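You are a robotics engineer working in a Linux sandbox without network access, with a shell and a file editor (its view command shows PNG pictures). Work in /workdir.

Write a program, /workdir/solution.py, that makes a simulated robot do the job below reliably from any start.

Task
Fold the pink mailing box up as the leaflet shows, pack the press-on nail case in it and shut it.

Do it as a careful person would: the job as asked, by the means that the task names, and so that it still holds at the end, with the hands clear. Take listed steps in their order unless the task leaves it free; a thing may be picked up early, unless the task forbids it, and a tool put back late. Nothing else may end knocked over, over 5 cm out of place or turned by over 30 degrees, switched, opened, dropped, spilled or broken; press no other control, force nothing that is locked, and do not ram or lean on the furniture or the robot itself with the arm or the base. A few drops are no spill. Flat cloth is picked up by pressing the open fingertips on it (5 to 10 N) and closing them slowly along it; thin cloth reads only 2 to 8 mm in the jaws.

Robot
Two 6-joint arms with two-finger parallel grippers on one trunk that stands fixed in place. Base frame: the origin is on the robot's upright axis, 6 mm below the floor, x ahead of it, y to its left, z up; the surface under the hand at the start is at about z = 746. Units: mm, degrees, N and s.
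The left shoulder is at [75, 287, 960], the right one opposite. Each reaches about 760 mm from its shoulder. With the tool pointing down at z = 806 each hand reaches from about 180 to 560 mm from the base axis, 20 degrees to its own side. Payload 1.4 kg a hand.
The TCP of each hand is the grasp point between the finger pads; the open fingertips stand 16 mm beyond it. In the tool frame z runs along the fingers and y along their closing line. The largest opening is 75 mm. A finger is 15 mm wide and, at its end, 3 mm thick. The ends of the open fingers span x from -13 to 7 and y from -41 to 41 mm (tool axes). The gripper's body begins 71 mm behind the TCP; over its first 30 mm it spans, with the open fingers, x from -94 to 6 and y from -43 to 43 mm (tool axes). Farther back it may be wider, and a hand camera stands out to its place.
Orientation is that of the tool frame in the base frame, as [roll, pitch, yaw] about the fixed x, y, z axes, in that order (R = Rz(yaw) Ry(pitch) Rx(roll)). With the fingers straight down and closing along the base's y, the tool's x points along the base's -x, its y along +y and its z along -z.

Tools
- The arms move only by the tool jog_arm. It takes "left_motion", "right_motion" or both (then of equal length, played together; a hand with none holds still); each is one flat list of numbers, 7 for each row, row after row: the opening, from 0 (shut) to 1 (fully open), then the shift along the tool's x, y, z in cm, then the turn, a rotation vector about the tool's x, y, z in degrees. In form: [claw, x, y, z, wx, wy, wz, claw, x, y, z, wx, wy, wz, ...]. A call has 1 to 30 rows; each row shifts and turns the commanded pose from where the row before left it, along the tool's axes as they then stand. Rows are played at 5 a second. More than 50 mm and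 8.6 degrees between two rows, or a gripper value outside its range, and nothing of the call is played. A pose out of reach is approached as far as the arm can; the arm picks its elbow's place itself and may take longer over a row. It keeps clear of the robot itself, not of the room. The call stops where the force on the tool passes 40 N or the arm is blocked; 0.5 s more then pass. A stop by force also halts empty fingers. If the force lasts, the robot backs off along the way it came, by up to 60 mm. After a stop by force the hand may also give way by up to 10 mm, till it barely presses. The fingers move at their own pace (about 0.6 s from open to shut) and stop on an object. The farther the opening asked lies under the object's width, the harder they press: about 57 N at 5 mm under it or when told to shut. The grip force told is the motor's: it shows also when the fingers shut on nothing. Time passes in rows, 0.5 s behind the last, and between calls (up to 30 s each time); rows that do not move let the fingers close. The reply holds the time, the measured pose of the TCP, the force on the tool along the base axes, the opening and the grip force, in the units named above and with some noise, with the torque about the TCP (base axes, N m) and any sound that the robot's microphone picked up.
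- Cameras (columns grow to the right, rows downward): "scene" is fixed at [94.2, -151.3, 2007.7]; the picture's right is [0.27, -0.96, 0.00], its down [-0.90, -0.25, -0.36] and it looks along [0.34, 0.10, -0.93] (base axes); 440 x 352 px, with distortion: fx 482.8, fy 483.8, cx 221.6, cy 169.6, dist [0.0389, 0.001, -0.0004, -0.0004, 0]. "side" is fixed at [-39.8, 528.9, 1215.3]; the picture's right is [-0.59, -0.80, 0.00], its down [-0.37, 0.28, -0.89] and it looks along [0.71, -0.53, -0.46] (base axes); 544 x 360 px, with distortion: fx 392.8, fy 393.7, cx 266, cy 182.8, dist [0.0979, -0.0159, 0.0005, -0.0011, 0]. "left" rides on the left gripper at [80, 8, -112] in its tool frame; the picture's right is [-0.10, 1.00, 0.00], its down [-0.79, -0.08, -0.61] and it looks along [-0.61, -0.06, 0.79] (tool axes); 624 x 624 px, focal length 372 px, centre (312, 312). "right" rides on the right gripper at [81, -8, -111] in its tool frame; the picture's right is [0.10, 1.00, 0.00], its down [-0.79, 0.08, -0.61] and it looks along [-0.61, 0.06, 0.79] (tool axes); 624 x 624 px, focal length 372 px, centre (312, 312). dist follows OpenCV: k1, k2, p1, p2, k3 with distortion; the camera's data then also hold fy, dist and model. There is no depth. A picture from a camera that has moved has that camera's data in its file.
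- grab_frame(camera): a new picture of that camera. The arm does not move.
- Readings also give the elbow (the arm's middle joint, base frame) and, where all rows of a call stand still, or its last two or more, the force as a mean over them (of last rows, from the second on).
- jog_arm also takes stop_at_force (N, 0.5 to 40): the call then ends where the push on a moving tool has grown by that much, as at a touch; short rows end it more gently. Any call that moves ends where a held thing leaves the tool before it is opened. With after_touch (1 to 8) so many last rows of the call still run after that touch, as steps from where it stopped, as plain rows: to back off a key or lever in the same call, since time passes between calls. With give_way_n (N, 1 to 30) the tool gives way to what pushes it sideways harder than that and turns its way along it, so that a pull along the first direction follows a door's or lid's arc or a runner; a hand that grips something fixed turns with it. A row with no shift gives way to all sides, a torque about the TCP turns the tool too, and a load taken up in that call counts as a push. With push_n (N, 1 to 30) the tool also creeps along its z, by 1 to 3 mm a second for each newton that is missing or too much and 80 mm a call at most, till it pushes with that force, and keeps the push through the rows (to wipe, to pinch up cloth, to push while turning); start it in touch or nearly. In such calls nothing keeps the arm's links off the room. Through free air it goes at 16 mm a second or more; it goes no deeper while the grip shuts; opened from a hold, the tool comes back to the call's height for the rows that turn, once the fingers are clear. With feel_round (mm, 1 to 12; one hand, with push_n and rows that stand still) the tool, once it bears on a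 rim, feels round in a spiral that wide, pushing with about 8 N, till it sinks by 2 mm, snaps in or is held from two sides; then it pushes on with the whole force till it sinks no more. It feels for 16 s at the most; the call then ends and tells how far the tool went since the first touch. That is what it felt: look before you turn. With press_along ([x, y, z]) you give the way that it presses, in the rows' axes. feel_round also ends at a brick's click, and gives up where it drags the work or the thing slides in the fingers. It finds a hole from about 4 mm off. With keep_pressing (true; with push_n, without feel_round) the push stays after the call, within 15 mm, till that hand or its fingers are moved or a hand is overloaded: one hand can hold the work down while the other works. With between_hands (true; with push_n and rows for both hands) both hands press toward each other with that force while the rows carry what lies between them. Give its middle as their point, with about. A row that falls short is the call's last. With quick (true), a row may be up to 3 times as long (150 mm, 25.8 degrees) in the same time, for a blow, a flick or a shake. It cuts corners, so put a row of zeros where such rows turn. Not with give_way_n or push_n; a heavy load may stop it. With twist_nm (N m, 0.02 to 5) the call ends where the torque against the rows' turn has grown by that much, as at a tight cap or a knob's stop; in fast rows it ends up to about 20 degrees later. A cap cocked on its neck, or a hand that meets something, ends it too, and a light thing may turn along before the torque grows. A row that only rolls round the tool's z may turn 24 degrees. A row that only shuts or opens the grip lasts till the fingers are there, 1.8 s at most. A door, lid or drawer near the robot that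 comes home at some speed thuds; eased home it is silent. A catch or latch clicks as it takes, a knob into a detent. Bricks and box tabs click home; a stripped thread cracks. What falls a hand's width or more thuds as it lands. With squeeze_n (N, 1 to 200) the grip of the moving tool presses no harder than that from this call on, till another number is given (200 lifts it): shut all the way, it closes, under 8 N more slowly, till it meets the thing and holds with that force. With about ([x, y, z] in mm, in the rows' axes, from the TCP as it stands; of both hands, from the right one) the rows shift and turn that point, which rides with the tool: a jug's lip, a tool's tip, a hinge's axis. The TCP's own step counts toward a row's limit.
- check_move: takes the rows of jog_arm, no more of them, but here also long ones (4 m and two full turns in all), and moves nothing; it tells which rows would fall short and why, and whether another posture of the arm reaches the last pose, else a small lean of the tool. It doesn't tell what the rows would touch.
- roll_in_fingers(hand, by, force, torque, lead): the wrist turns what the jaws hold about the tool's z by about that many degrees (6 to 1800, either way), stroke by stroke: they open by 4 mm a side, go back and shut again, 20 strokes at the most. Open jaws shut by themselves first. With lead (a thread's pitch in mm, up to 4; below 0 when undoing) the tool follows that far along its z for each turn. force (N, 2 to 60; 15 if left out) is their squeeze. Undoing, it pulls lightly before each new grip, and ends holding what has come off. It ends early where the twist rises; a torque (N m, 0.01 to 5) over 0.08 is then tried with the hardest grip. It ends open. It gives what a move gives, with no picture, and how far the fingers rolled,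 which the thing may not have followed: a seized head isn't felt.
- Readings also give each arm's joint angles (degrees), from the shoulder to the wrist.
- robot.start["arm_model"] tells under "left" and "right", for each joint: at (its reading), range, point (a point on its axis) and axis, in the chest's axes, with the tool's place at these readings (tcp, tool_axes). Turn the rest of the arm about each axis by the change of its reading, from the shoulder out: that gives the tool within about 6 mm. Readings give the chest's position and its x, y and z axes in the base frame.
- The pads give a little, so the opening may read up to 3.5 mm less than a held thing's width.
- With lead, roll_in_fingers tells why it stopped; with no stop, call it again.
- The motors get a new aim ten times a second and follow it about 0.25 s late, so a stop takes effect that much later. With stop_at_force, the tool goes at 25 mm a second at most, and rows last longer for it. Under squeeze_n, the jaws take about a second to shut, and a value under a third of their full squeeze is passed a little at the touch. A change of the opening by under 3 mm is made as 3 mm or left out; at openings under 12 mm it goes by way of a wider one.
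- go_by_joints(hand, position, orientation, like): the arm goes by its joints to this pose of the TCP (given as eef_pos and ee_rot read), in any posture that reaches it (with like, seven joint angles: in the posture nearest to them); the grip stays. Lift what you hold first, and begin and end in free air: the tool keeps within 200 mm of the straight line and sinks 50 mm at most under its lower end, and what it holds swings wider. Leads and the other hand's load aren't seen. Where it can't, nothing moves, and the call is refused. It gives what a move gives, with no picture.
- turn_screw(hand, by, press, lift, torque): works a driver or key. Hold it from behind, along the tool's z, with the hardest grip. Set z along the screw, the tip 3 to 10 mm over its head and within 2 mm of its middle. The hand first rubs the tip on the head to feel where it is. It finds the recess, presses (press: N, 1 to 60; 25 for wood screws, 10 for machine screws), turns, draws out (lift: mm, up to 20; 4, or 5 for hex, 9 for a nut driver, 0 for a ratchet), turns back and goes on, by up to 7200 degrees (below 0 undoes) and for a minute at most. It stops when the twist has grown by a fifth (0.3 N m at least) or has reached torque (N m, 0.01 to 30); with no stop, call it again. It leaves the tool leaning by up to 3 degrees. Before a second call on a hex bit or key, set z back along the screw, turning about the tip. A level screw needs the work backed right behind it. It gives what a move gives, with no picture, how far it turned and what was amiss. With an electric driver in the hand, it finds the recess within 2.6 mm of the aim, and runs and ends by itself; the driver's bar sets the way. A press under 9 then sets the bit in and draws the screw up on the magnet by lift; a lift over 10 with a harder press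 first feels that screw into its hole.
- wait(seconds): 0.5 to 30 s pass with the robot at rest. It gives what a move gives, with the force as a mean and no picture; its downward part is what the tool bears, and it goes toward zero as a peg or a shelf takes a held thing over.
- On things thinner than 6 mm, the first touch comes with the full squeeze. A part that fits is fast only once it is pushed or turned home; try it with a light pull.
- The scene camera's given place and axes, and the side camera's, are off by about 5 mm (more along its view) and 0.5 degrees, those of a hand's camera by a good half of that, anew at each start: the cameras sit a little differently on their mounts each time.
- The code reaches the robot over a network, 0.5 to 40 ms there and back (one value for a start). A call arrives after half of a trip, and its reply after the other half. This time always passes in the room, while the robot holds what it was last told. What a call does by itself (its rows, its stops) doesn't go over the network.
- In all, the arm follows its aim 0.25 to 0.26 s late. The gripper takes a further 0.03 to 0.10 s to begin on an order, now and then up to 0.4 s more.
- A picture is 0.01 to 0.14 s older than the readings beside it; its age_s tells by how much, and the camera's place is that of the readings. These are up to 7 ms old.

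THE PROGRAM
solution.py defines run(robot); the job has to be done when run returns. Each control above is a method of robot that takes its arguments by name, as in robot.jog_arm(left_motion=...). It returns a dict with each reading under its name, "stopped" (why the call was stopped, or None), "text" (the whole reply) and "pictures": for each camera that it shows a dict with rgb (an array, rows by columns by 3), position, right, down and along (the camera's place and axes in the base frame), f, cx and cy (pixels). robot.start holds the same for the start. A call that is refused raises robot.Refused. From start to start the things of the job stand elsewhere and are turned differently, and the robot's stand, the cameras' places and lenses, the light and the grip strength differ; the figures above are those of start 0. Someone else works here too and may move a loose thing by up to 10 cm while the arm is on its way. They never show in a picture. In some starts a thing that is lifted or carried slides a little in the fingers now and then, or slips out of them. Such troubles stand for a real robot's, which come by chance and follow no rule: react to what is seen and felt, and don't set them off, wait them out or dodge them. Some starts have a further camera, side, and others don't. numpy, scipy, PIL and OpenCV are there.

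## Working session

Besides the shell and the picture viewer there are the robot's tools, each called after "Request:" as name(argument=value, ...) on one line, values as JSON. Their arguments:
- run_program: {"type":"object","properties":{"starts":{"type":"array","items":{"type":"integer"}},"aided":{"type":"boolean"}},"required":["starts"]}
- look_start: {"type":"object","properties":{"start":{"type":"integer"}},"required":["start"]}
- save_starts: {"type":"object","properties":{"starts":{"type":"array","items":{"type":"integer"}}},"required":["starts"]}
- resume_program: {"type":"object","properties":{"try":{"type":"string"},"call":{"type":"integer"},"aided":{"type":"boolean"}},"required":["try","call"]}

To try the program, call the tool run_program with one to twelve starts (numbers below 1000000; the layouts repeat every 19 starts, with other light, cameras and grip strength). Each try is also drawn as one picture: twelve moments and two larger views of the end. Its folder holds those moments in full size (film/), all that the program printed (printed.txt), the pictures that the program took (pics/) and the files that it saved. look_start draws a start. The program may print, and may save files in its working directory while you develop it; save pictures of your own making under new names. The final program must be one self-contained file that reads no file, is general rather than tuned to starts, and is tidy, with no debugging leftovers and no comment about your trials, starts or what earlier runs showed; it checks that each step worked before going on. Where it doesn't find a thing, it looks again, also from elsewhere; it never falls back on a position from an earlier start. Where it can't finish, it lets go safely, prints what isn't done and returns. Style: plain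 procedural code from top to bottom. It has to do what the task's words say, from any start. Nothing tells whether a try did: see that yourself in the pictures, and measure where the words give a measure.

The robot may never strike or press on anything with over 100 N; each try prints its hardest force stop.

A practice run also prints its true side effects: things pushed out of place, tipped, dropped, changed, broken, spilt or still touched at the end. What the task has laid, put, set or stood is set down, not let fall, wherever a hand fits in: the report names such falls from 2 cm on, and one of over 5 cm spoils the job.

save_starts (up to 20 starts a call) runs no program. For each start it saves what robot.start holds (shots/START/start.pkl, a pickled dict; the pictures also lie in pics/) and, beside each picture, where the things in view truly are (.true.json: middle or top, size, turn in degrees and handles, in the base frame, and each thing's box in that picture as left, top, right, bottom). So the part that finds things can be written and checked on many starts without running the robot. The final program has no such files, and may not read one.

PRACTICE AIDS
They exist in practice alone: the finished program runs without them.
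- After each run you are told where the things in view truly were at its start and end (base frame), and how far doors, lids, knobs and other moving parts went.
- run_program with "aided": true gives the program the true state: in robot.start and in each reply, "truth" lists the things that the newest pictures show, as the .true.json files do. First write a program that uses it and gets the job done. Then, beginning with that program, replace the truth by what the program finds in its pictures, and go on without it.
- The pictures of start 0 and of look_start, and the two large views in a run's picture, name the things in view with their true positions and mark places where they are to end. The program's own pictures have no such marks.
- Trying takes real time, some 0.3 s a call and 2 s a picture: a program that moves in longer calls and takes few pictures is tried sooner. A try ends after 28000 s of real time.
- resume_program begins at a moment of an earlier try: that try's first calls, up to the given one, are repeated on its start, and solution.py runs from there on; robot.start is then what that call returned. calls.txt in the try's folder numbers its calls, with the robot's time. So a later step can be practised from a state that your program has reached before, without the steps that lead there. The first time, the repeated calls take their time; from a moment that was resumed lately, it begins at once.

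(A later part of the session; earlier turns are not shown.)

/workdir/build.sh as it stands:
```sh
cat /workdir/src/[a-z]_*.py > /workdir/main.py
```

```bash
cd /workdir && cat src/a_base.py src/d_move.py
```

```text
"""Fold the pink mailing box, pack the press-on nail case in it and shut the lid.

Units are mm, degrees and N.  The box frame has its origin under the middle of the
box's base, x toward the right side, y toward the lid and z up.
"""
import re
from types import SimpleNamespace

import cv2
import numpy as np
from scipy.spatial.transform import Rotation

S = SimpleNamespace()  # all that is known about the robot and the work
LEFT, RIGHT = HANDS = ('left', 'right')
OTHER = {LEFT: RIGHT, RIGHT: LEFT}


class Balked(Exception):
    """A step could not be carried through."""


def need(condition, trouble):
    if not condition:
        raise Balked(trouble)


# ---------------------------------------------------------------- geometry

def vec(*values):
    return np.array(values, float)


def sin(a):
    return np.sin(np.radians(a))


def cos(a):
    return np.cos(np.radians(a))


def atan2(y, x):
    return np.degrees(np.arctan2(y, x))


def wrap(a, period=360):
    return (a + period / 2) % period - period / 2


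def norm(v):
    return np.linalg.norm(v, axis=-1)


def rx(a):
    return np.array([[1, 0, 0], [0, cos(a), -sin(a)], [0, sin(a), cos(a)]])


def ry(a):
    return np.array([[cos(a), 0, sin(a)], [0, 1, 0], [-sin(a), 0, cos(a)]])


def rz(a):
    return np.array([[cos(a), -sin(a), 0], [sin(a), cos(a), 0], [0, 0, 1]])


def rotation(turn):
    return Rotation.from_rotvec(np.radians(turn)).as_matrix()


def turn_of(R):
    return np.degrees(Rotation.from_matrix(R).as_rotvec())


def block(xs, ys, zs):
    return np.array([(x, y, z) for x in xs for y in ys for z in zs], float)


UP = vec(0, 0, 1)
ZERO = vec(0, 0, 0)
TIP = vec(0, 0, 16)  # between the fingertips, in the tool frame
DOWN = np.diag([-1., 1, -1])


def lean(out, a, fan=0, flip=1):
    """Tool closing along heading out, its body leant by a against out and by fan across it."""
    return rz(out) @ ry(-a) @ rx(fan) @ rz(90 * flip) @ DOWN


def stick(yaw, tilt=21):
    """Tool tilted toward its camera; at 21 degrees the tapered fingers stand upright."""
    return rz(yaw) @ ry(tilt) @ rz(180) @ DOWN


# ---------------------------------------------------------------- the arms

SIDE = {LEFT: 1, RIGHT: -1}
LOW = vec(-148, -88, 2, -88, 2, -118)
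HIGH = vec(173, 118, 175, 88, 178, 118)
PARKED = vec(0, 0, 95, 80, 90, 0)
STIFFNESS = vec(80, 80, 80, 10, 10, 10)  # N m a radian
STICTION = vec(.27, .85, .7, .55, .38, .42)  # degrees by which a joint trails its aim
FLANGE = np.array([[0, 0, 1], [0, 1, 0], [-1, 0, 0.]])
WRIST = vec(-44, 0, -166.3)
HAND_CORNERS = np.array([TIP, [90, 8, -125], [-90, 0, -80], [-45, 60, -90], [-45, -60, -90], WRIST])
TRUNK_X = 180  # no part of a hand may come nearer to the trunk


def chain(hand, q):
    """TCP, tool axes, and a point and an axis for each joint."""
    s = SIDE[hand]
    A = rz(-s * q[0])
    p1 = vec(60, 300 * s, 960)
    p2 = p1 + A @ [20, 0, 0]
    p3 = p2 + A @ ry(q[1]) @ [0, 0, 264]
    p4 = p3 + A @ ry(q[1] + q[2] - 90) @ [245, 0, 60]
    B = A @ ry(q[1] + q[2] + q[3] - 90)
    p5 = p4 + B @ [74, 0, 0]
    R = B @ rz(s * (q[4] - 90)) @ rx(-s * q[5]) @ FLANGE
    axes = [[0, 0, -s], A[:, 1], A[:, 1], A[:, 1], s * B[:, 2], -s * R[:, 2]]
    return p5 - R @ WRIST, R, np.array([p1, p2, p3, p4, p5, p5]), np.array(axes)


def solve(hand, p, R):
    """Joint readings that truly bring the TCP to (p, R), and the margin (below 0: out of reach)."""
    s = SIDE[hand]
    error = S.x[ARM[hand]]
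    W = p + R @ (WRIST - error[TOOL]) - error[MOUNT] - [60, 300 * s, 960]
    swing = atan2(W[..., 1], W[..., 0])
    M = R @ FLANGE.T
    c, n = cos(swing)[..., None], sin(swing)[..., None]
    M0, M1 = c * M[..., 0, :] + n * M[..., 1, :], c * M[..., 1, :] - n * M[..., 0, :]
    pitch = atan2(-M[..., 2, 0], M0[..., 0])
    yaw = np.degrees(np.arcsin(np.clip(M1[..., 0], -1, 1)))
    roll = atan2(-M1[..., 2], M1[..., 1])
    r, z = np.hypot(W[..., 0], W[..., 1]) - 20 - 74 * cos(pitch), W[..., 2] + 74 * sin(pitch)
    span, upper, fore = np.hypot(r, z), 264, 252.24
    elbow = np.degrees(np.arccos(np.clip((span ** 2 - upper ** 2 - fore ** 2) / (2 * upper * fore), -1, 1)))
    lift = atan2(r, z) - atan2(fore * sin(elbow), upper + fore * cos(elbow))
    q = np.stack([-s * swing, lift, elbow + 13.76, pitch - lift - elbow + 76.24, s * yaw + 90, -s * roll], -1)
    q = q - error[OFFSET] - sag(q) @ error[SAG]
    trunk = p[..., 0] + (R[..., 0, :] @ HAND_CORNERS.T).min(-1) - TRUNK_X
    return q, np.minimum(np.minimum(q - LOW, HIGH - q).min(-1), np.minimum((upper + fore - span) / 2, trunk / 3))


def sag(q):
    """How far the hand's weight bends each of the three pitching joints, up to a factor each."""
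    wrist = 130 * sin(q[..., 1] + q[..., 2] + q[..., 3])
    elbow = wrist + 252 * sin(q[..., 1] + q[..., 2] - 13.76)
    levers = np.stack([(elbow + 264 * sin(q[..., 1])) / 300, elbow / 300, wrist / 100], -1)
    return np.eye(6, 3, -1) * levers[..., None, :]


def balls(hand, q, opening):
    """Middles and radii of balls that stand for the hand, its camera, the wrist and the forearm."""
    p, R, (_, _, elbow, bend, wrist, _), axes = chain(hand, q)
    on_hand = [(-44, 0, -95, 28), (*WRIST, 34), (92, 0, -128, 24), (45, 0, -125, 10)]
    for y in (1, -1):
        on_hand += [(0, y * opening / 2, 8, 6), (-18, y * (opening / 2 + 4), -25, 10),
                    (-5, y * 48, -68, 8), (-48, y * 48, -62, 8), (-88, y * 48, -68, 12)]
    on_hand, out = np.array(on_hand), 70 * SIDE[hand] * axes[4]
    on_arm = [wrist + out, (wrist + bend) / 2 + out, bend, (2 * bend + elbow) / 3]
    return np.r_[p + on_hand[:, :3] @ R.T, on_arm], np.r_[on_hand[:, 3], 34, 30, 51, 35]


def clearance(a, b):
    return (norm(a[0][:, None] - b[0]) - a[1][:, None] - b[1]).min()


def true_pose(hand, q):
    error = S.x[ARM[hand]]
    p, R = chain(hand, q + error[OFFSET] + sag(q) @ error[SAG])[:2]
    return p + R @ error[TOOL] + error[MOUNT], R


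def read_pose(hand):
    R = Rotation.from_euler('xyz', S.reply[hand + '_ee_rot'], degrees=True).as_matrix()
    return vec(*S.reply[hand + '_eef_pos']), R


def joints(hand):
    return np.delete(vec(*S.reply[hand + '_joint angles']), 2)


def width(hand):
    return S.reply[hand + '_gripper_width']


# ---------------------------------------------------------------- the estimate
# One Kalman filter (S.x, S.cov) holds the errors of both arms and the pose of the box.

OFFSET, MOUNT, TOOL, CAMERA, SAG = slice(0, 6), slice(6, 9), slice(9, 12), slice(12, 15), slice(15, 18)
ARM = {LEFT: slice(0, 18), RIGHT: slice(18, 36)}
BOX = slice(36, 40)  # x, y, z, yaw
ARM_MEAN = np.r_[np.zeros(15), .5, .3, .8]
ARM_SPREAD = np.r_[1, 1, 1, 2.2, 2.5, 2.5, [4.5] * 3, [2] * 3, [.35] * 3, [.3] * 3]


def box():
    return S.x[BOX][:3].copy(), rz(S.x[BOX][3])


def loosen(mm, deg):
    """The box may have slid by about this much."""
    S.cov[BOX, BOX] += np.diag(vec(mm, mm, 0, deg) ** 2)


def apparent_motion(hand):
    """How the box seems to shift and turn in a hand's camera: per entry of S.x, and by chance."""
    q = joints(hand)
    p, R, points, axes = chain(hand, q)
    o = box()[0]

    def about(axes, points):
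        return np.r_[np.radians(np.cross(axes, o - points)).T, axes.T]

    by_joints, by_camera, by_shift = about(axes, points), about(R.T, p + R @ TIP), np.eye(6, 3)
    G = np.zeros((6, len(S.x)))
    G[:, ARM[hand]] = -np.c_[by_joints, by_shift, by_shift @ R, by_camera, by_joints @ sag(q)]
    G[:, BOX] = np.eye(6)[:, [0, 1, 2, 5]]
    chance = np.c_[.8 * by_shift, .25 * by_camera]
    return G, chance @ chance.T


# ---------------------------------------------------------------- moving
# Moves are queued as joint positions.  S.q is where the joints are meant to come to rest; the aim
# that is sent lies beyond it, by the joints' stiction and by their give under the wanted force.

def drop_moves():
    for hand in HANDS:
        S.q[hand], S.heading[hand], S.force[hand] = joints(hand), np.zeros(6), ZERO
        S.last[hand], S.queue = (S.q[hand], S.opening[hand]), []


def reset_aims():
    """Make each arm's aim its present pose, so that the next rows start from a known one."""
    for hand in HANDS:
        S.aim[hand] = read_pose(hand)
        try:
            S.reply = S.robot.go_by_joints(hand=hand, position=S.reply[hand + '_eef_pos'],
                                           orientation=S.reply[hand + '_ee_rot'], like=S.reply[hand + '_joint angles'])
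        except S.robot.Refused:
            pass


def between(a, b, point, count):
    """Poses from a to b along which a point of the tool goes straight."""
    start, end, turn = a[0] + a[1] @ point, b[0] + b[1] @ point, turn_of(a[1].T @ b[1])
    turned = [(t, a[1] @ rotation(turn * t)) for t in np.arange(1, count + 1) / count]
    return [(start + (end - start) * t - R @ point, R) for t, R in turned]


def rows_needed(a, b, point, mm, deg):
    return int(max(norm(b[0] - a[0] + (b[1] - a[1]) @ point) / mm, norm(turn_of(a[1].T @ b[1])) / deg)) + 1


def play(hand, squeeze=None):
    """Send the queued rows.  Card that springs from the fingers ends a call, but not the move."""
    queued, S.queue = S.queue, []
    options = {'squeeze_n': squeeze} if squeeze else {}
    while queued:
        rows, sent = [], []
        while queued and len(rows) < 30:
            (p0, R0), pose = S.aim[hand], chain(hand, queued[0][0])[:2]
            count = rows_needed(S.aim[hand], pose, ZERO, 48, 8.3)
            S.aim[hand] = p, R = between(S.aim[hand], pose, ZERO, count)[0]
            rows.append([np.clip(queued[0][1] / 75, 0, 1), *(R0.T @ (p - p0) / 10), *turn_of(R0.T @ R)])
            sent.append(queued)
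            queued = queued[count == 1:]
        S.reply = S.robot.jog_arm(**{hand + '_motion': np.ravel(rows).tolist()}, **options)
        S.clicked = S.clicked or 'click' in str(S.reply.get('heard'))
        trouble = S.reply['stopped'] or ''.join(S.reply[key] for key in S.reply if 'out of reach' in key)
        if trouble:
            reset_aims()
            sprung = re.search(r'row (\d+).*left the tool', trouble)
            print('  stop', S.robot.n, trouble)  #dev
            if not sprung or S.carrier:
                drop_moves()
                raise Balked(f'{hand} hand, {trouble}')
            S.queue = [S.last[OTHER[hand]]]
            play(OTHER[hand])
            queued = sent[int(sprung[1]) - 1]


def queue(hand, q, force=ZERO, point=TIP):
    p, R, points, axes = chain(hand, q)
    S.heading[hand] = np.clip(S.heading[hand] + (q - S.q[hand]) / .15, -1, 1)
    S.q[hand], S.force[hand] = q, force
    give = np.degrees(np.cross(axes, (p + R @ point - points) / 1000) @ force / STIFFNESS)
    S.last[hand] = (q + STICTION * S.heading[hand] + give).clip(LOW, HIGH), S.opening[hand]
    S.queue.append(S.last[hand])


def path(hand, p=None, R=None, opening=None, force=ZERO, point=TIP, mm=30, deg=7, rows=None, wait=0):
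    """Queue a straight move of a point of the tool; p, R and force are in the box frame."""
    (o, B), start, still = box(), true_pose(hand, S.q[hand]), p is None and R is None
    R = start[1] if R is None else B @ R
    end = (start[0] + start[1] @ point if p is None else o + B @ p) - R @ point, R
    if opening is not None:
        S.opening[hand] = opening
    poses = between(start, end, point, rows or rows_needed(start, end, point, mm, deg))
    before, after = S.force[hand], B @ force
    for i, pose in enumerate(poses + poses[-1:] * wait):
        q = S.q[hand] if still else solve(hand, *pose)[0].clip(LOW, HIGH)
        if solve(hand, *pose)[1] < 0 and i == len(poses) - 1: print('  unreachable', S.robot.n, hand[0], '%.0f' % solve(hand, *pose)[1])  #dev
        queue(hand, q, before + (after - before) * min(1, (i + 1) / len(poses)), point)


def go(hand, *args, squeeze=None, **options):
    path(hand, *args, **options)
    return play(hand, squeeze)


def at(hand, point=TIP):
    """Where a point of the tool is now, in the box frame."""
    (o, B), (p, R) = box(), true_pose(hand, joints(hand))
    return B.T @ (p + R @ point - o)


def steer(hand, p, R=None, point=TIP, rows=2):
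    """A short move against springy card: the push grows by what the last move fell short."""
    (o, B), (meant, Q) = box(), true_pose(hand, S.q[hand])
    force = B.T @ S.force[hand] + .2 * (B.T @ (meant + Q @ point - o) - at(hand, point))
    go(hand, p, R, force=force * min(1, 10 / (norm(force) + 1e-9)), point=point, rows=rows)


def swing(*stations):
    """Joint positions, row by row, from the first station through the others."""
    return [q for a, b in zip(stations, stations[1:]) for q in np.linspace(a, b, int(np.abs(b - a).max() / 6) + 2)[1:]]


def column(hand, q):
    """Joint positions from q straight up to the travelling height."""
    steps = [q]
    while len(steps) < 14:
        p, R = true_pose(hand, steps[-1])
        if (p + R @ TIP - box()[0])[2] > S.height:
            break
        q, margin = solve(hand, p + 25 * UP, R)
        steps.append(q if margin > 2 else steps[-1] - [0, 4, 0, 0, 0, 0])
    return steps


def room(hand, q):
    """The least gap between this arm and the other one or what leans back behind the card."""
    other, (normal, offset) = OTHER[hand], S.edges[1]
    middles, radii = arm = balls(hand, q, S.opening[hand])
    behind = middles[:, :2] @ normal - offset + .35 * (middles[:, 2] - box()[0][2]) - radii
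    return min(clearance(arm, balls(other, joints(other), width(other))), behind.min())


def posture(hand, p, R, point=TIP):
    o, B = box()
    return solve(hand, o + B @ (p - R @ point), B @ R)


def travel(hand, p, R, opening, point=TIP):
    """Go over the top to a pose in the box frame, by a detour to the side if the other arm is in the way."""
    up, down = column(hand, S.q[hand]), column(hand, posture(hand, p, R, point)[0].clip(LOW, HIGH))[::-1]
    for q in up[1:]:
        queue(hand, q)
    S.opening[hand] = opening
    routes = [swing(up[-1], up[-1] - aside, down[0] - aside, down[0]) for aside in np.outer((0, 10, 20), np.eye(6)[0])]
    for q in max(routes, key=lambda route: min(25, *(room(hand, q) for q in route))) + swing(*down):
        queue(hand, q)
    play(hand, 30)


def hover(hand, p, R, opening, point=TIP):
    """Go to a pose over the box and check from there where the box is."""
    travel(hand, p, R, opening, point)
    need(look(hand), 'the box is not where it was')
    if norm(at(hand, point) - p) > 12:
        go(hand, p, R, point=point)
        need(look(hand), 'the box is not where it was')


def park(hand):
    if np.abs(S.q[hand] - PARKED).max() > 3:
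        for q in swing(*column(hand, S.q[hand]), PARKED):
            queue(hand, q)
        play(hand)


def rate(ways, o, B):
    """How well each way (hand, choice, cost, fingertip poses) is reached with its frame at (o, B)."""
    scores = []
    for hand, _, cost, poses in ways:
        P, Rs = np.array([p - R @ TIP for p, R in poses]), np.array([R for _, R in poses])
        margin = solve(hand, o[..., None, :] + P @ np.swapaxes(B, -1, -2), B[..., None, :, :] @ Rs)[1].min(-1)
        scores.append(np.minimum(margin, 12) + margin / 20 + 3 * np.minimum(margin - 3, 0) - cost)
    return np.array(scores)


def best_way(ways):
    """The hand and choice that are best for reach and leave room to the other arm."""
    tight = [min(15, *(room(hand, posture(hand, *pose)[0]) for pose in poses)) - 15 for hand, _, _, poses in ways]
    scores = rate(ways, *box()) + np.array(tight) / 2
    if scores.max() < 7: print('  low score %.0f (%.0f)' % (scores.max(), tight[scores.argmax()]))  #dev
    return ways[scores.argmax()][:2]


def lone_way(ways):
    """The best way for a job of one hand; the other one is put aside."""
    hand = ways[rate(ways, *box()).argmax()][0]
    park(OTHER[hand])
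    return best_way([way for way in ways if way[0] == hand])
```

```bash
cd /workdir && cat src/h_lid.py src/z_run.py dev.py dv.sh
```

```text
# ---------------------------------------------------------------- the lid

SPAN = 59  # opening of the left hand, with one finger on the lid and the other behind the back wall
POISED = 160  # how far the lid has come round when its flap hangs just over the front wall
TUCKER = lean(-90, -55, 10)


def behind_lid(turn, reach):
    """A point of the lid's outside, `reach` from its crease, when the lid has come round by `turn`."""
    return on_panel('lid', (0, 112 + reach, -2), back=min(turn, 90), lid=max(0, turn - 90))


def pusher(a):
    return lean(90, -a, -10, -1)


def raise_lid():
    """Tip the tray so that a finger gets under the lid, and bend back wall and lid up with that finger."""
    grip, pivot, R = vec(0, -65.5, 18), vec(0, -70, 0), lean(-90, 0, 21)
    park(RIGHT)
    hover(LEFT, vec(0, 295, 70), pusher(48), 0)
    hover(RIGHT, grip + 60 * UP, R, 44)
    path(RIGHT, grip, mm=14)
    go(RIGHT, opening=0, wait=2, squeeze=25)
    need(5 < width(RIGHT) < 14, 'the front wall is not in the fingers')
    S.guesses, S.height = [dict(back=a, lid=0) for a in (0, 20, 35, 50)], 190
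    go(RIGHT, pivot + rx(13) @ (grip - pivot), rx(13) @ R, force=-2 * UP, rows=5, wait=2)
    path(LEFT, vec(0, 262, 20))
    go(LEFT, vec(0, 222, 13), mm=15, wait=1)
    go(RIGHT, grip, R, force=-8 * UP, rows=4)
    for turn in (*range(15, 106, 5), 105, *range(95, 24, -10)):
        path(LEFT, behind_lid(turn, np.interp(turn, (15, 45), (112, 100))), rows=1)
    go(LEFT, wait=2)
    go(RIGHT, grip, opening=44, wait=3)
    go(RIGHT, grip + 60 * UP, mm=20)
    loosen(5, 1.5)
    hover(LEFT, vec(0, 230, 190), pusher(25), 0)
    return S.angle['back'] > 20


def shut_lid():
    """The left hand brings the lid over and backs the box; the right one tucks the flap in."""
    toe, heel = (vec(0, s * SPAN / 2, 16) for s in np.sign(pusher(0)[1, 1]) * vec(-1, 1))
    backing, stop, loose = vec(0, 70, 32), vec(0, -73, 37), S.angle['flap']

    def rock(turn):
        """Set the lid by the left hand, and tell how high its front edge is."""
        R = pusher(np.degrees(np.arcsin((behind_lid(turn, 52) - backing)[2] / SPAN)))
        steer(LEFT, backing + R @ (toe - heel), R, toe)
        S.dev.s4('rock %d %s %s' % (turn, (at(LEFT, heel) - backing).round(), S.force[LEFT] @ box()[1]))  #dev
        return 44.5 + (at(LEFT, toe)[2] - 46.5) * 128 / 52

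    def tuck(p):
        steer(RIGHT, p)
        S.dev.s4('tuck %s %s %s' % (p.round(), (at(RIGHT) - p).round(), S.force[RIGHT] @ box()[1]))  #dev

    def check(*guesses):
        loosen(4, 1.5)
        S.guesses = [dict(back=88, lid=turn - 88, flap=flap) for turn, flap in guesses]
        need(look(RIGHT), 'the lid is not where it should be')
        S.dev.state('  check')  #dev
        return S.angle['back'] + S.angle['lid']

    def stand_off():
        path(RIGHT, vec(0, -105, at(RIGHT)[2] + 3), mm=7)
        go(RIGHT, vec(0, -100, 110))

    hover(RIGHT, vec(0, -90, 80), TUCKER, 0)
    path(RIGHT, stop + [0, -12, 3])
    go(RIGHT, stop, rows=2)
    travel(LEFT, vec(0, 255, 70), pusher(48), SPAN, toe)
    for turn in range(30, 91, 5):
        path(LEFT, behind_lid(turn, np.interp(turn, (40, 90), (100, 54))), point=toe, rows=1)
    play(LEFT)
    for turn in (100, 110, 120, 130, 140, 150):
        steer(LEFT, behind_lid(turn, 52), pusher(np.interp(turn, (130, 150), (48, 40))), toe)
    for _ in range(3):
        rock(POISED)
    need(check((POISED, loose), (POISED - 12, loose)) > 145, 'the lid does not come over')
    stand_off()
    for y in (-47, -44, -41):
        check((POISED, loose), (POISED - 12, loose))
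        for flap in np.linspace(loose - 15, 100, 5):
            rock(POISED - 2)
            tuck(on_panel('flap', (0, 261, -2), back=88, lid=POISED - 91, flap=flap))
        for turn in (*[POISED - 2] * 3, 161, 164, 167, 170, 173):
            tuck(vec(0, y - (turn - POISED) / 3, np.clip(rock(turn) - 20, 54, 75)))
        rock(174)
        picture(RIGHT)  #dev
        stand_off()
        check((174, 90), (168, 90), (166, loose))
        if S.angle['flap'] > 80:
            break
        go(LEFT, at(LEFT), force=-UP, rows=2)
        rock(POISED)
    need(S.angle['flap'] > 80, 'the flap does not go in')
    for force in (6, 12):
        go(LEFT, at(LEFT, toe), pusher(15), force=-force * UP, point=toe, rows=3, wait=2)
        S.dev.s4('press')  #dev
    path(LEFT, at(LEFT), rows=3)
    go(LEFT, at(LEFT) + [0, 20, 40], mm=8)
    S.dev.s4('off')  #dev
    go(LEFT, vec(0, 130, 190))
    loosen(5, 1.5)
    S.guesses = [dict(back=88, lid=90, flap=88), dict(back=86, lid=80, flap=90), dict(back=52, lid=52, flap=60)]
    need(look(RIGHT), 'the box is not where it was')
    return S.angle['back'] + S.angle['lid'] > 174


# ---------------------------------------------------------------- the job

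def set_up(robot):
    S.robot, S.reply = robot, robot.start
    S.x = np.r_[ARM_MEAN, ARM_MEAN, HOME[:2], 740, HOME[2]]
    S.cov = np.diag(np.r_[ARM_SPREAD, ARM_SPREAD, 0, 0, 8, 0] ** 2)
    S.angle, S.guesses = dict.fromkeys(NAMES[1:], 0.), [{}]
    S.shifts, S.opening = {hand: [] for hand in HANDS}, dict.fromkeys(HANDS, 75)
    S.aim, S.last, S.q, S.heading, S.force = {}, {}, {}, {}, {}
    S.edges, S.height, S.cargo, S.carrier, S.packed, S.clicked = NO_EDGES, 120, [], None, False, False
    reset_aims()
    drop_moves()


def let_go():
    """Ease off, open the fingers and take both hands away."""
    S.queue = []
    for hand in sorted(HANDS, key=lambda hand: norm(S.force[hand])) * 2:
        try:
            if S.carrier == hand and width(hand) > 20:
                go(hand, at(hand) * [1, 1, 0] + GRIP, mm=10)
            S.carrier = None if S.carrier == hand else S.carrier
            if at(hand)[2] < 70:
                go(hand, at(hand), opening=min(75, width(hand) + 25), rows=4, wait=2, squeeze=30)
            park(hand)
        except Balked as trouble:
            print('While letting go:', trouble)


def attempt(title, place, step, *args):
    """Do a step with the box at its place.  If it fails, let go, find the box again and do it anew."""
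    for count in range(4):
        try:
            if count and step is not locate_box:
                need(locate_box(), 'the box is nowhere to be seen')
            if place:
                bring_box(*place)
            need(step(*args), 'it does not look done')
            return
        except Balked as trouble:
            print(f'Trouble with {title}: {trouble}')
            S.dev.state('  trouble')  #dev
            S.dev.troubles += 1  #dev
            if S.dev.troubles > S.dev.patience: raise SystemError('stop')  #dev
            let_go()
    raise Balked(title)


def steps():
    """Title, place (pose, points that bear load, points that need room), function and its arguments."""
    tray = HOME, [(-86, 0), (-30, -95)]
    inner = HOME, [(-15, -125)]
    lid = HOME + [0, -50, 0], [(-40, -40)], [(130, 220), (70, 360)]
    return [('finding the blank', None, locate_box),
            ('the left hand\'s survey', None, survey, LEFT),
            ('the right hand\'s survey', None, survey, RIGHT),
            ('making room', None, clear_the_table),
            ('the first side', None, raise_handle),
            ('the left side', tray, fold, 'sideL', 64, 150),
            ('the right side', tray, fold, 'sideR', 64, 150),
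            ('the back ears', tray, fold_ears, 1),
            ('the front ears', tray, fold_ears, -1),
            ('the inner wall\'s crease', inner, fold, 'inner', 28, 110),
            ('the front wall', tray, fold_front),
            ('the left wing', lid, fold, 'wingL', 88, 178),
            ('the right wing', lid, fold, 'wingR', 88, 178),
            ('the lid\'s flap', lid, fold, 'flap', 45, 115),
            ('packing the case', lid, pack_case),
            ('raising the lid', lid, raise_lid),
            ('shutting the lid', None, shut_lid)]
import os,sys,pickle,numpy as np,cv2
os.system('sh /workdir/build.sh') if 0 else None
import main
from main import *
np.set_printoptions(precision=1,suppress=True,linewidth=200)
TRUE={'front':'front wall','top':'wall top','inner':'inner wall','back':'back wall','lid':'lid','flap':'lid flap'}
for n,w in (('L','left'),('R','right')): TRUE.update({'side'+n:w+' side','fear'+n:w+' front ear','bear'+n:w+' back ear','wing'+n:w+' lid wing'})
class Spy:
    def __init__(s,robot): s.r=robot; s.n=0; s.T={}; s.log=[]; s.Refused=robot.Refused; s.start=robot.start; s.note(robot.start)
    def note(s,r):
        for t in r.get('truth',[]): s.T[t['name'].replace('pink mailing box ','')]=t
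    def __getattr__(s,k):
        def call(**kw):
            s.n+=1; r=getattr(s.r,k)(**kw); s.note(r)
            if k!='grab_frame': s.log.append({'n':s.n,**{k:v for k,v in r.items() if k!='pictures'}})
            for key in r:
                if 'sound' in key or 'hear' in key or 'micro' in key: print('  SOUND',s.n,key,r[key])
            return r
        return call
class Dev:
    s=''; verbose=0; keep=1; troubles=0; patience=3
    def s2(d,t,h=RIGHT): s2('  '+t,h)
    def s4(d,t): s4('  '+str(t))
    def case_error(d):
        c=S.robot.T.get('press-on nail case')
        return np.r_[S.case[:2]-c['centre'][:2],wrap(S.case[2]-c['yaw'],180)] if c else ''
    def angles(d): return {n:S.robot.T[t]['now'] if t in S.robot.T else 0 for n,t in TRUE.items()}
    def truebox(d):
        T=S.robot.T
        if not T: return np.zeros(4)
        p=vec(*T['back wall']['pivot'])-T['front wall']['pivot']; return np.r_[vec(*T['pink mailing box']['centre'])-1.5*UP,atan2(p[1],p[0])-90]
    def add(d,t): d.s+=' '+t
    def flush(d,t): print(t,d.s); d.s=''
    def state(d,*tag):
        print(*tag,'#%d'%S.robot.n,d.truebox().round(),'est',(S.x[BOX]-d.truebox()).round(),' '.join('%s=%.0f(%.0f)'%(n,a,S.angle[n]) for n,a in d.angles().items() if max(abs(a),abs(S.angle[n]))>2.5))
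    def looked(d,hand,cam,hidden,f):
        im=cam['rgb'][...,::-1].copy(); n=S.robot.n
        if d.keep: pickle.dump(dict(hand=hand,cam={k:v for k,v in cam.items() if k!='rgb'},true=d.angles(),S=snapshot(),reply={k:v for k,v in S.reply.items() if k!='pictures'}),open('look%03d.pkl'%n,'wb'))
        if f:
            o,B=box()
            for u in expected_edges(cam,frames({**S.angle,**f.angles},o+f.x[:3],rotation(f.x[3:6])@B),hidden)[2]: cv2.circle(im,tuple(((u-.5)*4).round().astype(int)),4,(0,255,0),-1,cv2.LINE_AA,2)
        cv2.imwrite('look%03d.jpg'%n,im[::-1,::-1] if hand in HANDS else im)
        if not f: print('  look',n,'none')
        elif d.verbose or f.share<.62 or f.count<45: print('  look',n,hand[0],'%.2f %d'%(f.share,f.count),f.x[:6])
def snapshot(): return {k:v for k,v in S.__dict__.items() if k not in('robot','reply','dev')}
def mark(name,loud=0): pickle.dump((S.robot.n,S.robot.T,snapshot()),open(name+'.pkl','wb')); (S.dev.state('MARK',name) if loud else print('  MARK',name,S.robot.n))
def save(): pickle.dump(S.robot.log,open('log.pkl','wb')); open('dev.txt','w').write('\n'.join(LOG)+'\n')
Dev.mark=staticmethod(mark)
def begin(robot,state=None):
    S.dev=Dev(); spy=Spy(robot)
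    if not state: return set_up(spy)
    S.robot=spy; S.reply=robot.start
    S.edges,S.carrier,S.packed,S.clicked,S.guesses=NO_EDGES,None,False,False,[{}]
    S.robot.n,T,d=pickle.load(open('/workdir/runs/'+state+'.pkl','rb')); S.__dict__.update(d); S.robot.T={**T,**S.robot.T}
    if 'last' not in d: S.last={h:(S.q[h],S.opening[h]) for h in HANDS}
def todo(a=0,b=99,patience=3):
    import traceback
    S.dev.patience=patience
    try:
        for i,st in enumerate(main.steps()):
            if a<=i<b: attempt(*st); mark('s%d'%i); S.dev.state('  done',st[0])
    except Exception as e:
        if not isinstance(e,SystemError): loud(traceback.format_exc()[-700:])
    save()
import builtins
LOG=[]
def loud(*a): builtins.print(*a); LOG.append(' '.join(map(str,a)))
def quiet(*a):
    t=' '.join(map(str,a)); LOG.append(t)
    if not t.startswith('  '): builtins.print(t[:200])
main.print=quiet
def s2(tag,hand=RIGHT):
    A=S.dev.angles(); print(tag,'w%.0f'%width(hand),'F',S.force[hand].dot(box()[1]).round(),'| %.0f %.0f %.0f | s %.0f %.0f e %.0f %.0f'%tuple(A[n] for n in ('front','top','inner','sideL','sideR','fearL','fearR')),S.dev.truebox()[[0,1,3]].round())
def s4(tag):
    A=S.dev.angles(); print(tag,'| b %.0f l %.0f f %.0f w %.0f %.0f e %.0f %.0f s %.0f %.0f t %.0f'%tuple(A[n] for n in ('back','lid','flap','wingL','wingR','bearL','bearR','sideL','sideR','top')),S.dev.truebox().round())
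print=quiet

_play=main.play
def trace(names,every=2,hands=HANDS,zmax=60):
    def play(hand,squeeze=None):
        Q=S.queue
        if hand not in hands or min(S_z(hand,q) for q,_ in Q)>zmax: return _play(hand,squeeze)
        for i in range(0,len(Q),every):
            S.queue=Q[i:i+every]; _play(hand,squeeze); A=S.dev.angles()
            print('    ',S.robot.n,hand[0],at(hand).round(),'w%.0f'%width(hand),' '.join('%.0f'%A[n] for n in names),'F',(box()[1].T@S.reply[hand+'_wrist_force']).round())
    main.play=play if names else _play
def S_z(hand,q):
    p,R=true_pose(hand,q); return (p+R@TIP-box()[0])[2]
def guard(f):
    def run(robot):
        import traceback
        try: f(robot)
        except Exception: loud(traceback.format_exc()[-500:])
        save()
    return run
sed -E 's/(front|top|inner|side.|.ear.|wing.)=[-0-9]+\([-0-9]+\) ?//g; s/ w [0-9]+ [0-9]+ e [0-9]+ [0-9]+ s [0-9]+ [0-9]+ t [0-9]+//' runs/$1/dev.txt | cut -c1-150
```

```bash
cd /workdir && cat src/b_see.py src/c_find.py
```

```text
# ---------------------------------------------------------------- the card

def mirrored(outline):
    return [(-x, y) for x, y in outline[::-1]]


def whole(half):
    return half + mirrored(half)


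CARD = 3.0  # thickness
# name: parent, a point on the crease, the crease's axis, outline in the flat blank
PANELS = {
    'base': (None, None, None, whole([(86.5, -69), (86.5, 69)])),
    'front': ('base', (0, -69), (-1, 0), whole([(87.5, -112), (87.5, -69)])),
    'top': ('front', (0, -112), (-1, 0), whole([(84, -119), (84, -112)])),
    'inner': ('top', (0, -119), (-1, 0),
              whole([(29, -160), (31, -163), (64, -163), (66, -160), (81, -160), (83, -119)])),
    'back': ('base', (0, 69), (1, 0), whole([(86.5, 69), (86.5, 112)])),
    'lid': ('back', (0, 112), (1, 0), whole([(82.5, 112), (82.5, 240)])),
    'flap': ('lid', (0, 240), (1, 0), whole([(76.5, 240), (65.5, 275)])),
}
for sign, end, shape in ((1, 'R', list), (-1, 'L', mirrored)):
    PANELS['side' + end] = ('base', (sign * 86.5, 0), (0, -sign),
                            shape([(86.5, -65.7), (129.2, -65.7), (129.2, 65.7), (86.5, 65.7)]))
    PANELS['fear' + end] = ('side' + end, (0, -65.7), (-1, 0),
                            shape([(89, -65.7), (89, -122), (117, -122), (127, -101.5), (127, -65.7)]))
    PANELS['bear' + end] = ('side' + end, (0, 65.7), (1, 0),
                            shape([(89, 65.7), (127, 65.7), (127, 97), (117, 116.3), (89, 116.3)]))
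    PANELS['wing' + end] = ('lid', (sign * 82, 0), (0, -sign),
                            shape([(82.5, 118), (90.5, 120), (98, 126.3), (106, 136.5), (116.3, 155.5),
                                   (116.3, 219.7), (82.5, 233.3)]))
NAMES = list(PANELS)
SLOT = [(30, -64.2), (30, -60.5), (64.6, -60.5), (64.6, -64.2)]


def panel_edges():
    """Panel and end points of every edge, and whether it lies on a crease."""
    edges = []
    for name, outline in [(n, PANELS[n][3]) for n in NAMES] + [('base', SLOT), ('base', mirrored(SLOT))]:
        creases = [(p, axis) for n, (parent, p, axis, _) in PANELS.items() if parent and name in (n, parent)]
        for ends in np.array(list(zip(outline, outline[1:] + outline[:1])), float):
            creased = any(np.abs((ends - p) @ axis[::-1]).max() < 1 for p, axis in creases)
            edges.append((NAMES.index(name), *ends, creased))
    return edges


def edge_samples():
    """Rows of panel, x, y, outward normal and whether on a crease, every 3 mm along the edges."""
    rows = []
    for k, a, b, creased in EDGES:
        count = max(1, int(norm(b - a) / (6 if creased else 3)))
        along = (b - a) / norm(b - a)
        rows += [(k, *(a + (b - a) * (i + .5) / count), along[1], -along[0], creased) for i in range(count)]
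    return np.array(rows)


EDGES = panel_edges()
SAMPLES = edge_samples()


def frames(angles, o=ZERO, B=np.eye(3)):
    """Rotations and shifts that take each panel from the flat blank to where it stands."""
    Rs, ts = [B], [o]
    for name in NAMES[1:]:
        parent, p, axis, _ = PANELS[name]
        k, p = NAMES.index(parent), vec(*p, CARD / 2)
        Q = rx(axis[0] * angles[name]) if axis[0] else ry(axis[1] * angles[name])
        ts.append(ts[k] + Rs[k] @ (p - Q @ p))
        Rs.append(Rs[k] @ Q)
    return np.array(Rs), np.array(ts)


def place(F, k, points):
    return (F[0][k] @ points[..., None])[..., 0] + F[1][k]


def on_panel(name, point, **angles):
    """Where a point of the flat blank now is in the box frame, or would be at these angles."""
    return place(frames({**S.angle, **angles}), NAMES.index(name), vec(*point))


# ---------------------------------------------------------------- cameras

# Weights on log colours, both blind to shade: pink is about zero on wood and greys, warm is high on wood
PINK, WARM = np.float32([1, -2.3, 1.3]), np.float32([1, 0, -1])


def project(cam, P):
    d = P - cam['position']
    z = np.maximum(d @ cam['along'], 1)
    x, y = d @ cam['right'] / z, d @ cam['down'] / z
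    stretch = distortion(cam, x * x + y * y)
    return np.stack([x * stretch * cam['f'] + cam['cx'], y * stretch * cam.get('fy', cam['f']) + cam['cy']], -1)


def distortion(cam, r2):
    return 1 + cam['dist'][0] * r2 + cam['dist'][1] * r2 * r2 if 'dist' in cam else 1


def sample(image, uv):
    uv = (uv - .5).astype(np.float32)
    return cv2.remap(image, uv[..., 0], uv[..., 1], cv2.INTER_LINEAR, borderMode=cv2.BORDER_REPLICATE)


def log_colours(cam):
    return np.log(cv2.GaussianBlur(cam['rgb'].astype(np.float32), (0, 0), .7) + 12)


def camera_shift(cam, p, R, opening):
    """How far a hand's camera sits from its given place, from the outline of the fingertips."""
    light = log_colours(cam).mean(-1)
    slopes, offsets = [], []
    for s in (1, -1):
        corners = ((6, 5.2, 0), (6, 2.5, 16), (6, 0, 16), (-6, 0, 16), (-24, 0, -3.6))
        corners = p + np.array([(x, s * (opening / 2 + .7 + t), z) for x, t, z in corners]) @ R.T
        U = project(cam, corners)
        uv, across = [], []
        for a, b, count in zip(U, U[1:], (10, 6, 12, 10)):
            uv += [a + (b - a) * (i + .5) / count for i in range(count)]
            across += [(b - a)[::-1] * [1, -1] / norm(b - a)] * count
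        uv, across = np.array(uv), np.array(across) * np.sign(-across[12][1])
        best = np.zeros(2)
        for span, step, gap, contrast in ((28, 1, 2, .6), (1.5, .125, 1, 2)):
            steps = np.arange(-span, span + .01, step)
            tries = best + np.stack(np.meshgrid(steps, steps), -1).reshape(-1, 1, 2)
            edge = sample(light, uv + tries + gap * across) - sample(light, uv + tries - gap * across)
            score = np.tanh(edge / contrast).mean(1)
            if gap > 1 and score.max() < .6:
                return None
            best = tries[score.argmax(), 0]
        slopes += list((project(cam, corners[1] - R.T) - project(cam, corners[1])).T)
        offsets += list(best)
    shift = np.linalg.lstsq(np.array(slopes), np.array(offsets), rcond=None)[0]
    return shift if np.abs(np.array(slopes) @ shift - offsets).max() < 1.5 else None


def picture(name):
    """A new picture; a hand's camera is put where it truly is."""
    shot = S.robot.grab_frame(camera=name)['pictures'][name]
    cam = {key: np.array(value) if isinstance(value, (list, tuple)) else value for key, value in shot.items()}
    if name in HANDS:
        p, R = read_pose(name)
        shifts = S.shifts[name]
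        if width(name) > 40 and len(shifts) < 5:
            shift = camera_shift(cam, p, R, width(name))
            if shift is not None:
                shifts.append(shift)
        local = R.T @ (cam['position'] - p) + (np.median(shifts, 0) if shifts else 0)
        p, Q = true_pose(name, joints(name))
        mount = Q @ rotation(S.x[ARM[name]][CAMERA])
        cam['position'] = p + Q @ TIP + mount @ (local - TIP)
        for key in ('right', 'down', 'along'):
            cam[key] = mount @ R.T @ cam[key]
    return cam


def hand_hulls(hand):
    """Convex pieces of a hand, in the base frame."""
    rings = (((-6, 6), 2.5, 16), ((-28, 6), 7, -8), ((-65, 6), 23, -46), ((-94, 7), 24, -52), ((-94, 7), 24, -71))
    hulls = [block((-94, 8), (-45, 45), (-66, -95)), block((-80, -8), (-36, 36), (-95, -200))]
    for s in (1, -1):
        finger = [block(xs, s * (width(hand) / 2 + vec(0, thick)), [z]) for xs, thick, z in rings]
        hulls += [np.r_[a, b] for a, b in zip(finger, finger[1:])]
    p, R = true_pose(hand, joints(hand))
    return [p + hull @ R.T for hull in hulls]


def covered(cam, hulls, grow):
    mask = np.zeros(cam['rgb'].shape[:2], np.uint8)
    for hull in hulls:
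        hull = hull[(hull - cam['position']) @ cam['along'] > 5]
        if len(hull) > 2:
            cv2.fillConvexPoly(mask, cv2.convexHull(project(cam, hull).clip(-3000, 3000).astype(np.int32)), 1)
    return cv2.dilate(mask, np.ones((2 * grow + 1,) * 2, np.uint8)).astype(np.float32)


def render(cam, F):
    """Where the camera should see pink: the panels' faces, but not their cut edges or the slots."""
    eye, (rows, cols) = cam['position'], cam['rgb'].shape[:2]
    faces = [(0, np.c_[slot, [CARD + .2] * 4], 0) for slot in (SLOT, mirrored(SLOT))]
    for k, name in enumerate(NAMES):
        outline = PANELS[name][3]
        near = CARD * (F[0][k][:, 2] @ (eye - F[1][k]) > CARD / 2)
        faces.append((k, np.c_[outline, [near] * len(outline)], 1))
    for k, a, b, creased in EDGES:
        if ((F[0][k].T @ (eye - F[1][k]))[:2] - a) @ [b[1] - a[1], a[0] - b[0]] > 0:
            faces.append((k, np.c_[[a, b, b, a], [0, 0, CARD, CARD]], creased))
    pink, nearness = np.zeros((rows, cols), np.float32), np.zeros((rows, cols), np.float32)
    for k, corners, colour in faces:
        P = place(F, k, corners)
        normal = np.cross(P[1] - P[0], P[2] - P[0])
        plane = np.array([cam['right'], cam['down'], cam['along']]) @ normal / (normal @ (P[0] - eye) + 1e-9)
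        depth, kept = (P - eye) @ cam['along'] - 20, []
        for i in range(len(P)):
            if depth[i - 1] * depth[i] < 0:
                kept.append(P[i] + (P[i - 1] - P[i]) * depth[i] / (depth[i] - depth[i - 1]))
            if depth[i] > 0:
                kept.append(P[i])
        if len(kept) < 3:
            continue
        inside = np.zeros((rows, cols), np.uint8)
        cv2.fillPoly(inside, [np.rint((project(cam, np.array(kept)) - .5) * 8).astype(np.int32)], 1, shift=3)
        x, y, w, h = cv2.boundingRect(inside)
        v, u = np.ogrid[y:y + h, x:x + w]
        here = plane[0] * (u - cam['cx']) / cam['f'] + plane[1] * (v - cam['cy']) / cam['f'] + plane[2]
        here = here.clip(1 / (depth.max() + 20), 1 / (max(depth.min(), 0) + 20))
        shows = (inside[y:y + h, x:x + w] > 0) & (here > nearness[y:y + h, x:x + w])
        pink[y:y + h, x:x + w][shows] = colour
        nearness[y:y + h, x:x + w][shows] = here[shows]
    return pink


def expected_edges(cam, F, hidden):
    """Points where pink should end in the picture: panel, place on it, pixel, and the way out of the pink."""
    k, out = SAMPLES[:, 0].astype(int), np.c_[SAMPLES[:, 3:5], np.zeros(len(SAMPLES))]
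    eye = ((cam['position'] - F[1])[:, None] @ F[0])[k, 0]
    near = np.c_[SAMPLES[:, 1:3], CARD * (eye[:, 2] > CARD / 2)]
    far = near * [1, 1, -1] + CARD * UP
    shows, creased = ((eye - near) * out).sum(1) > 0, SAMPLES[:, 5] > 0
    out, cut = out + (far - near) * shows[:, None], shows & ~creased
    near[shows & creased] = far[shows & creased]
    k, points, out = np.r_[k, k[cut]], np.r_[near, far[cut]], np.r_[out, -out[cut]]
    uv = project(cam, place(F, k, points))
    across = (project(cam, place(F, k, points + np.cross(UP, out))) - uv)[:, ::-1] * [1, -1]
    across *= (np.sign((across * (project(cam, place(F, k, points + out)) - uv)).sum(1)) / (norm(across) + 1e-9))[:, None]
    both = uv[:, None] + vec(-3, 3)[:, None] * across[:, None]
    pink = sample(render(cam, F), both)
    keep = ((pink[:, 0] > .7) & (pink[:, 1] < .3) & (sample(hidden, both).max(1) == 0)
            & (uv > 5).all(1) & (uv < vec(*hidden.shape[::-1]) - 5).all(1))
    return k[keep], points[keep], uv[keep], across[keep]


def fit_outline(cam, hidden, angles, free, prior):
    """Shift, turn and change of the free creases that best lay the card's outline on the picture."""
    pink, (o, B), weight = log_colours(cam) @ PINK, box(), np.linalg.inv(prior)
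    random = np.random.default_rng(0)

    def pose(x):
        moved = {name: angles[name] + change for name, change in zip(free, x[6:])}
        return frames({**angles, **moved}, o + x[:3], rotation(x[3:6]) @ B)

    x = np.zeros(len(prior))
    for reach in (70, 25, 8, 4, 3):  # pixels searched on either side of each point
        k, points, uv, across = expected_edges(cam, pose(x), hidden)
        if len(k) < 12:
            return None
        steps = np.arange(-reach - 1, reach + 2.)
        lines = uv[:, None] + np.arange(-reach - 3, reach + 4.)[:, None] * across[:, None]
        p = sample(pink, lines)
        drop = (p[:, :-4] + p[:, 1:-3] - p[:, 3:-1] - p[:, 4:]) / 2 * (sample(hidden, lines)[:, 2:-2] == 0)
        J = np.array([((project(cam, place(pose(x + .01 * e), k, points)) - uv) * across).sum(1) / .01
                      for e in np.eye(len(x))]).T
        each = np.arange(len(k))
        if reach > 10:  # a random search that narrows down
            strength = np.clip((drop - .04) / .12, 0, 1).astype(np.float32)
            tries = random.multivariate_normal(0 * x, prior * (reach / 70) ** 2, 3000)
            for blur in (6, 4, 3, 2, 1.5):
                field = cv2.dilate(strength, np.ones((1, 2 * int(blur / 2) + 1), np.uint8))
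                field = cv2.GaussianBlur(field, (0, 1), blur / 2, sigmaY=.01)
                field[:, [0, -1]] = 0
                score = field[each, (np.rint(tries @ J.T).astype(int) + reach + 1).clip(0, 2 * reach + 2)].sum(1)
                best = tries[np.argsort(1.5 * ((x + tries) @ weight * (x + tries)).sum(1) - score)[:40]]
                spread = np.linalg.inv(J.T @ J * len(x) / len(J) / blur ** 2 + 4 * weight)
                tries = np.r_[best, np.repeat(best, 35, 0) + random.multivariate_normal(0 * x, spread, 1400)]
            x = x + best[0]
            continue
        i = (np.minimum(drop, .3) * (1 - .5 * (steps / reach) ** 2) + .05 * drop)[:, 1:-1].argmax(1) + 1
        before, peak, after = drop[each, i - 1], drop[each, i], drop[each, i + 1]
        found = steps[i] + np.clip(.5 * (before - after) / np.minimum(before - 2 * peak + after, -1e-6), -.5, .5)
        trust, change = np.clip((peak - .04) / .1, 0, 1), 0 * x
        for scale in reach / vec(2, 3, 4, 5):
            w = .2 * trust / (1 + ((J @ change - found) / max(scale, .8)) ** 2) ** 2 / max(1, reach / 4) ** 2
            cov = np.linalg.inv(J.T @ (J * w[:, None]) + weight)
            change = cov @ (J.T @ (w * found) - weight @ x)
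        x = x + change
    good = (np.abs(J @ change - found) < 2) & (trust > .3)
    return SimpleNamespace(x=x, cov=cov, share=good.mean(), count=good.sum(),
                           score=good.sum() - .5 * (~good).sum() - x[:6] @ weight[:6, :6] @ x[:6],
                           angles={name: angles[name] + change for name, change in zip(free, x[6:])})


def look(hand):
    """Update the estimate from a hand's camera.  Each of S.guesses names creases that may have moved."""
    cam, guesses = picture(hand), S.guesses
    hidden = covered(cam, hand_hulls(LEFT) + hand_hulls(RIGHT) + S.cargo, 5)
    G, chance = apparent_motion(hand)
    free = [name for name in NAMES[1:] if name in guesses[0] or abs(S.angle[name]) > 5]
    prior = np.diag([0.] * 6 + [8 ** 2 if name in guesses[0] else 2.5 ** 2 for name in free])
    for slide in (0, 15):
        loosen(slide, slide / 3)
        prior[:6, :6] = seen = G @ S.cov @ G.T + chance
        fits = [fit_outline(cam, hidden, {**S.angle, **guess}, free, prior) for guess in guesses]
        fit = max(filter(None, fits), key=lambda f: f.score, default=None)
        if fit and fit.share > .68:
            break
    S.dev.looked(hand, cam, hidden, fit)  #dev
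    if fit is None or fit.share < .5 or fit.count < 20:
        return False
    gain = S.cov @ G.T @ np.linalg.inv(seen)
    S.x = S.x + gain @ fit.x[:6]
    S.cov = S.cov - gain @ (seen - fit.cov[:6, :6]) @ gain.T
    S.cov[ARM[hand], ARM[hand]] += np.diag((.02 * ARM_SPREAD) ** 2)
    S.angle.update(fit.angles)
    S.guesses = [{}]
    return True


# ---------------------------------------------------------------- searching the table

WORKSPACE = vec(480, 30), 480  # middle and half width of the part of the table that the hands get to
HOME = vec(410, 50, 15)  # x, y and yaw of the box at which both hands reach all its parts
CASE = vec(112, 54, 22)
NO_EDGES = (vec(1, 0), 0), (vec(-1, 0), -700)


def top_view(cam, height, middle, half, mm):
    """A level grid (columns along x, rows along y) with its colours and where it is in view."""
    steps = np.arange(-half, half + .1, mm)
    P = np.stack(np.meshgrid(middle[0] + steps, middle[1] + steps, box()[0][2] + height), -1)[:, :, 0]
    uv = project(cam, P)
    seen = ((uv > 2) & (uv < vec(*cam['rgb'].shape[1::-1]) - 2)).all(-1) & (norm(P[..., :2]) < 860)
    seen &= sample(covered(cam, hand_hulls(LEFT) + hand_hulls(RIGHT), 3), uv) == 0
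    return P, sample(log_colours(cam), uv), seen


def panel_hulls(F):
    return [place(F, k, np.array([(*corner, CARD / 2) for corner in PANELS[name][3]])) for k, name in enumerate(NAMES)]


def find_box(cam):
    """Lay the card's silhouette, as it is folded now, on the pink in a picture taken from afar."""
    P, colours, seen = top_view(cam, 0, *WORKSPACE, 4)
    if seen.sum() < 1000:
        return False
    pink = colours @ PINK - np.percentile(log_colours(cam) @ PINK, 70)
    card = np.float32((np.interp(pink, (0, .2, .55, .75), (0, 1, 1, 0)) - .5) * seen)
    sight, found = box()[0] - cam['position'], []
    for yaw in S.x[BOX][3] + (np.arange(-180, 180, 2) if S.angle['front'] < 45 else np.arange(-70, 71, 2)):
        shape = np.zeros((151, 151), np.float32)
        for hull in panel_hulls(frames(S.angle, ZERO, rz(yaw))):
            flat = (hull - hull[:, 2:] * sight / sight[2])[:, :2]
            cv2.fillPoly(shape, [np.rint(2 * flat + 600).astype(np.int32)], 1, shift=3)
        _, score, _, (u, v) = cv2.minMaxLoc(cv2.filter2D(card, -1, shape / shape.sum(), borderType=cv2.BORDER_CONSTANT))
        found.append((score, *P[v, u, :2], yaw))
    score, x, y, yaw = max(found)
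    S.dev.score = score  #dev
    if score < .1:
        return False
    S.x[BOX] = x, y, S.x[BOX][2], yaw
    loosen(15, 3)
    return True


def find_case(cam, middle, half, floor=0):
    """Middle and heading of the case: a band of nails, far pinker than the pale card beside it."""
    P, colours, seen = top_view(cam, floor + 13, middle, half, 2)
    layers, size = np.dstack([(colours @ PINK).clip(-.3, 1.2), colours @ WARM, seen]), len(P)

    def best_at(yaw):
        turn = cv2.getRotationMatrix2D((size // 2, size // 2), float(yaw), 1)
        pink, warm, shown = cv2.split(cv2.blur(cv2.warpAffine(layers, turn, (size, size)), (15, 7)))

        def part(layer, x, y):
            return np.roll(layer, (-y // 2, -x // 2), (0, 1))

        band = {x: (part(pink, x, 2) + part(pink, x, 10)) / 2 + part(shown, x, 6) - 1 for x in (-32, 0, 32)}
        contrasts = [band[x] - part(pink, x, y) for x in band for y in (-14, 26)]
        contrasts += [band[x] - part(pink, 2 * x, 6) for x in (-32, 32)]
        contrasts += [(part(warm, x, -36) - part(warm, x, -16) + .2).clip(None, .6) for x in (-36, 36)]
        _, score, _, uv = cv2.minMaxLoc(np.minimum(2 * np.min(contrasts, 0), .3) + np.mean(contrasts, 0))
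        return (score, *(P[0, 0, :2] + 2 * cv2.invertAffineTransform(turn) @ [*uv, 1]), yaw)

    rough = max(map(best_at, range(0, 360, 10)))[-1]
    score, *pose = max(map(best_at, range(rough - 6, rough + 7)))
    S.dev.score = score  #dev
    return vec(*pose) if score > .6 else None


def find_edges(cam):
    """The table's front edge and the foot of what stands behind the card, as (inward normal, offset)."""
    P, colours, seen = top_view(cam, 0, HOME[:2], 420, 4)
    card = panel_hulls(frames(S.angle, *box()))
    corners = np.concatenate(card)[:, :2]
    seen &= sample(covered(cam, card, 7), project(cam, P)) == 0
    seen &= (P[..., 0] > TRUNK_X + 50) & (cv2.erode(colours[..., 0], np.ones((5, 5))) > np.median(colours[seen][:, 0]) - .7)
    slopes = np.stack(np.gradient(np.dstack([colours @ WARM, colours @ PINK, colours.mean(-1)]), axis=(1, 0)), -1)[seen]
    slopes = slopes / np.maximum(norm(slopes), .08)[..., None]

    def sharpest(headings, strength, inside):
        found = []
        for heading in headings:
            normal = vec(cos(heading), sin(heading))
            start = (inside @ normal).min() + 20
            row = ((start - P[seen][:, :2] @ normal) / 4).astype(int).clip(0, 90)
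            sums = np.array([np.convolve(np.bincount(row, s, 91)[1:-1], (-1, -1, 0, 1, 2, 1, 0, -1, -1), 'same')
                             for s in (slopes @ normal).T])
            step = strength(sums.T)
            found.append((step.max(), heading, start - 4 * step.argmax() - 6))
        _, heading, offset = max(found)
        return heading, (vec(cos(heading), sin(heading)), offset)

    heading, back = sharpest(range(115, 246), lambda sums: sums[:, 0], corners)
    nearest = HOME[:2] + back[0] * (400 + back[1] - HOME[:2] @ back[0])
    return sharpest(range(heading - 202, heading - 157), norm, np.r_[corners, [nearest]])[1], back
```

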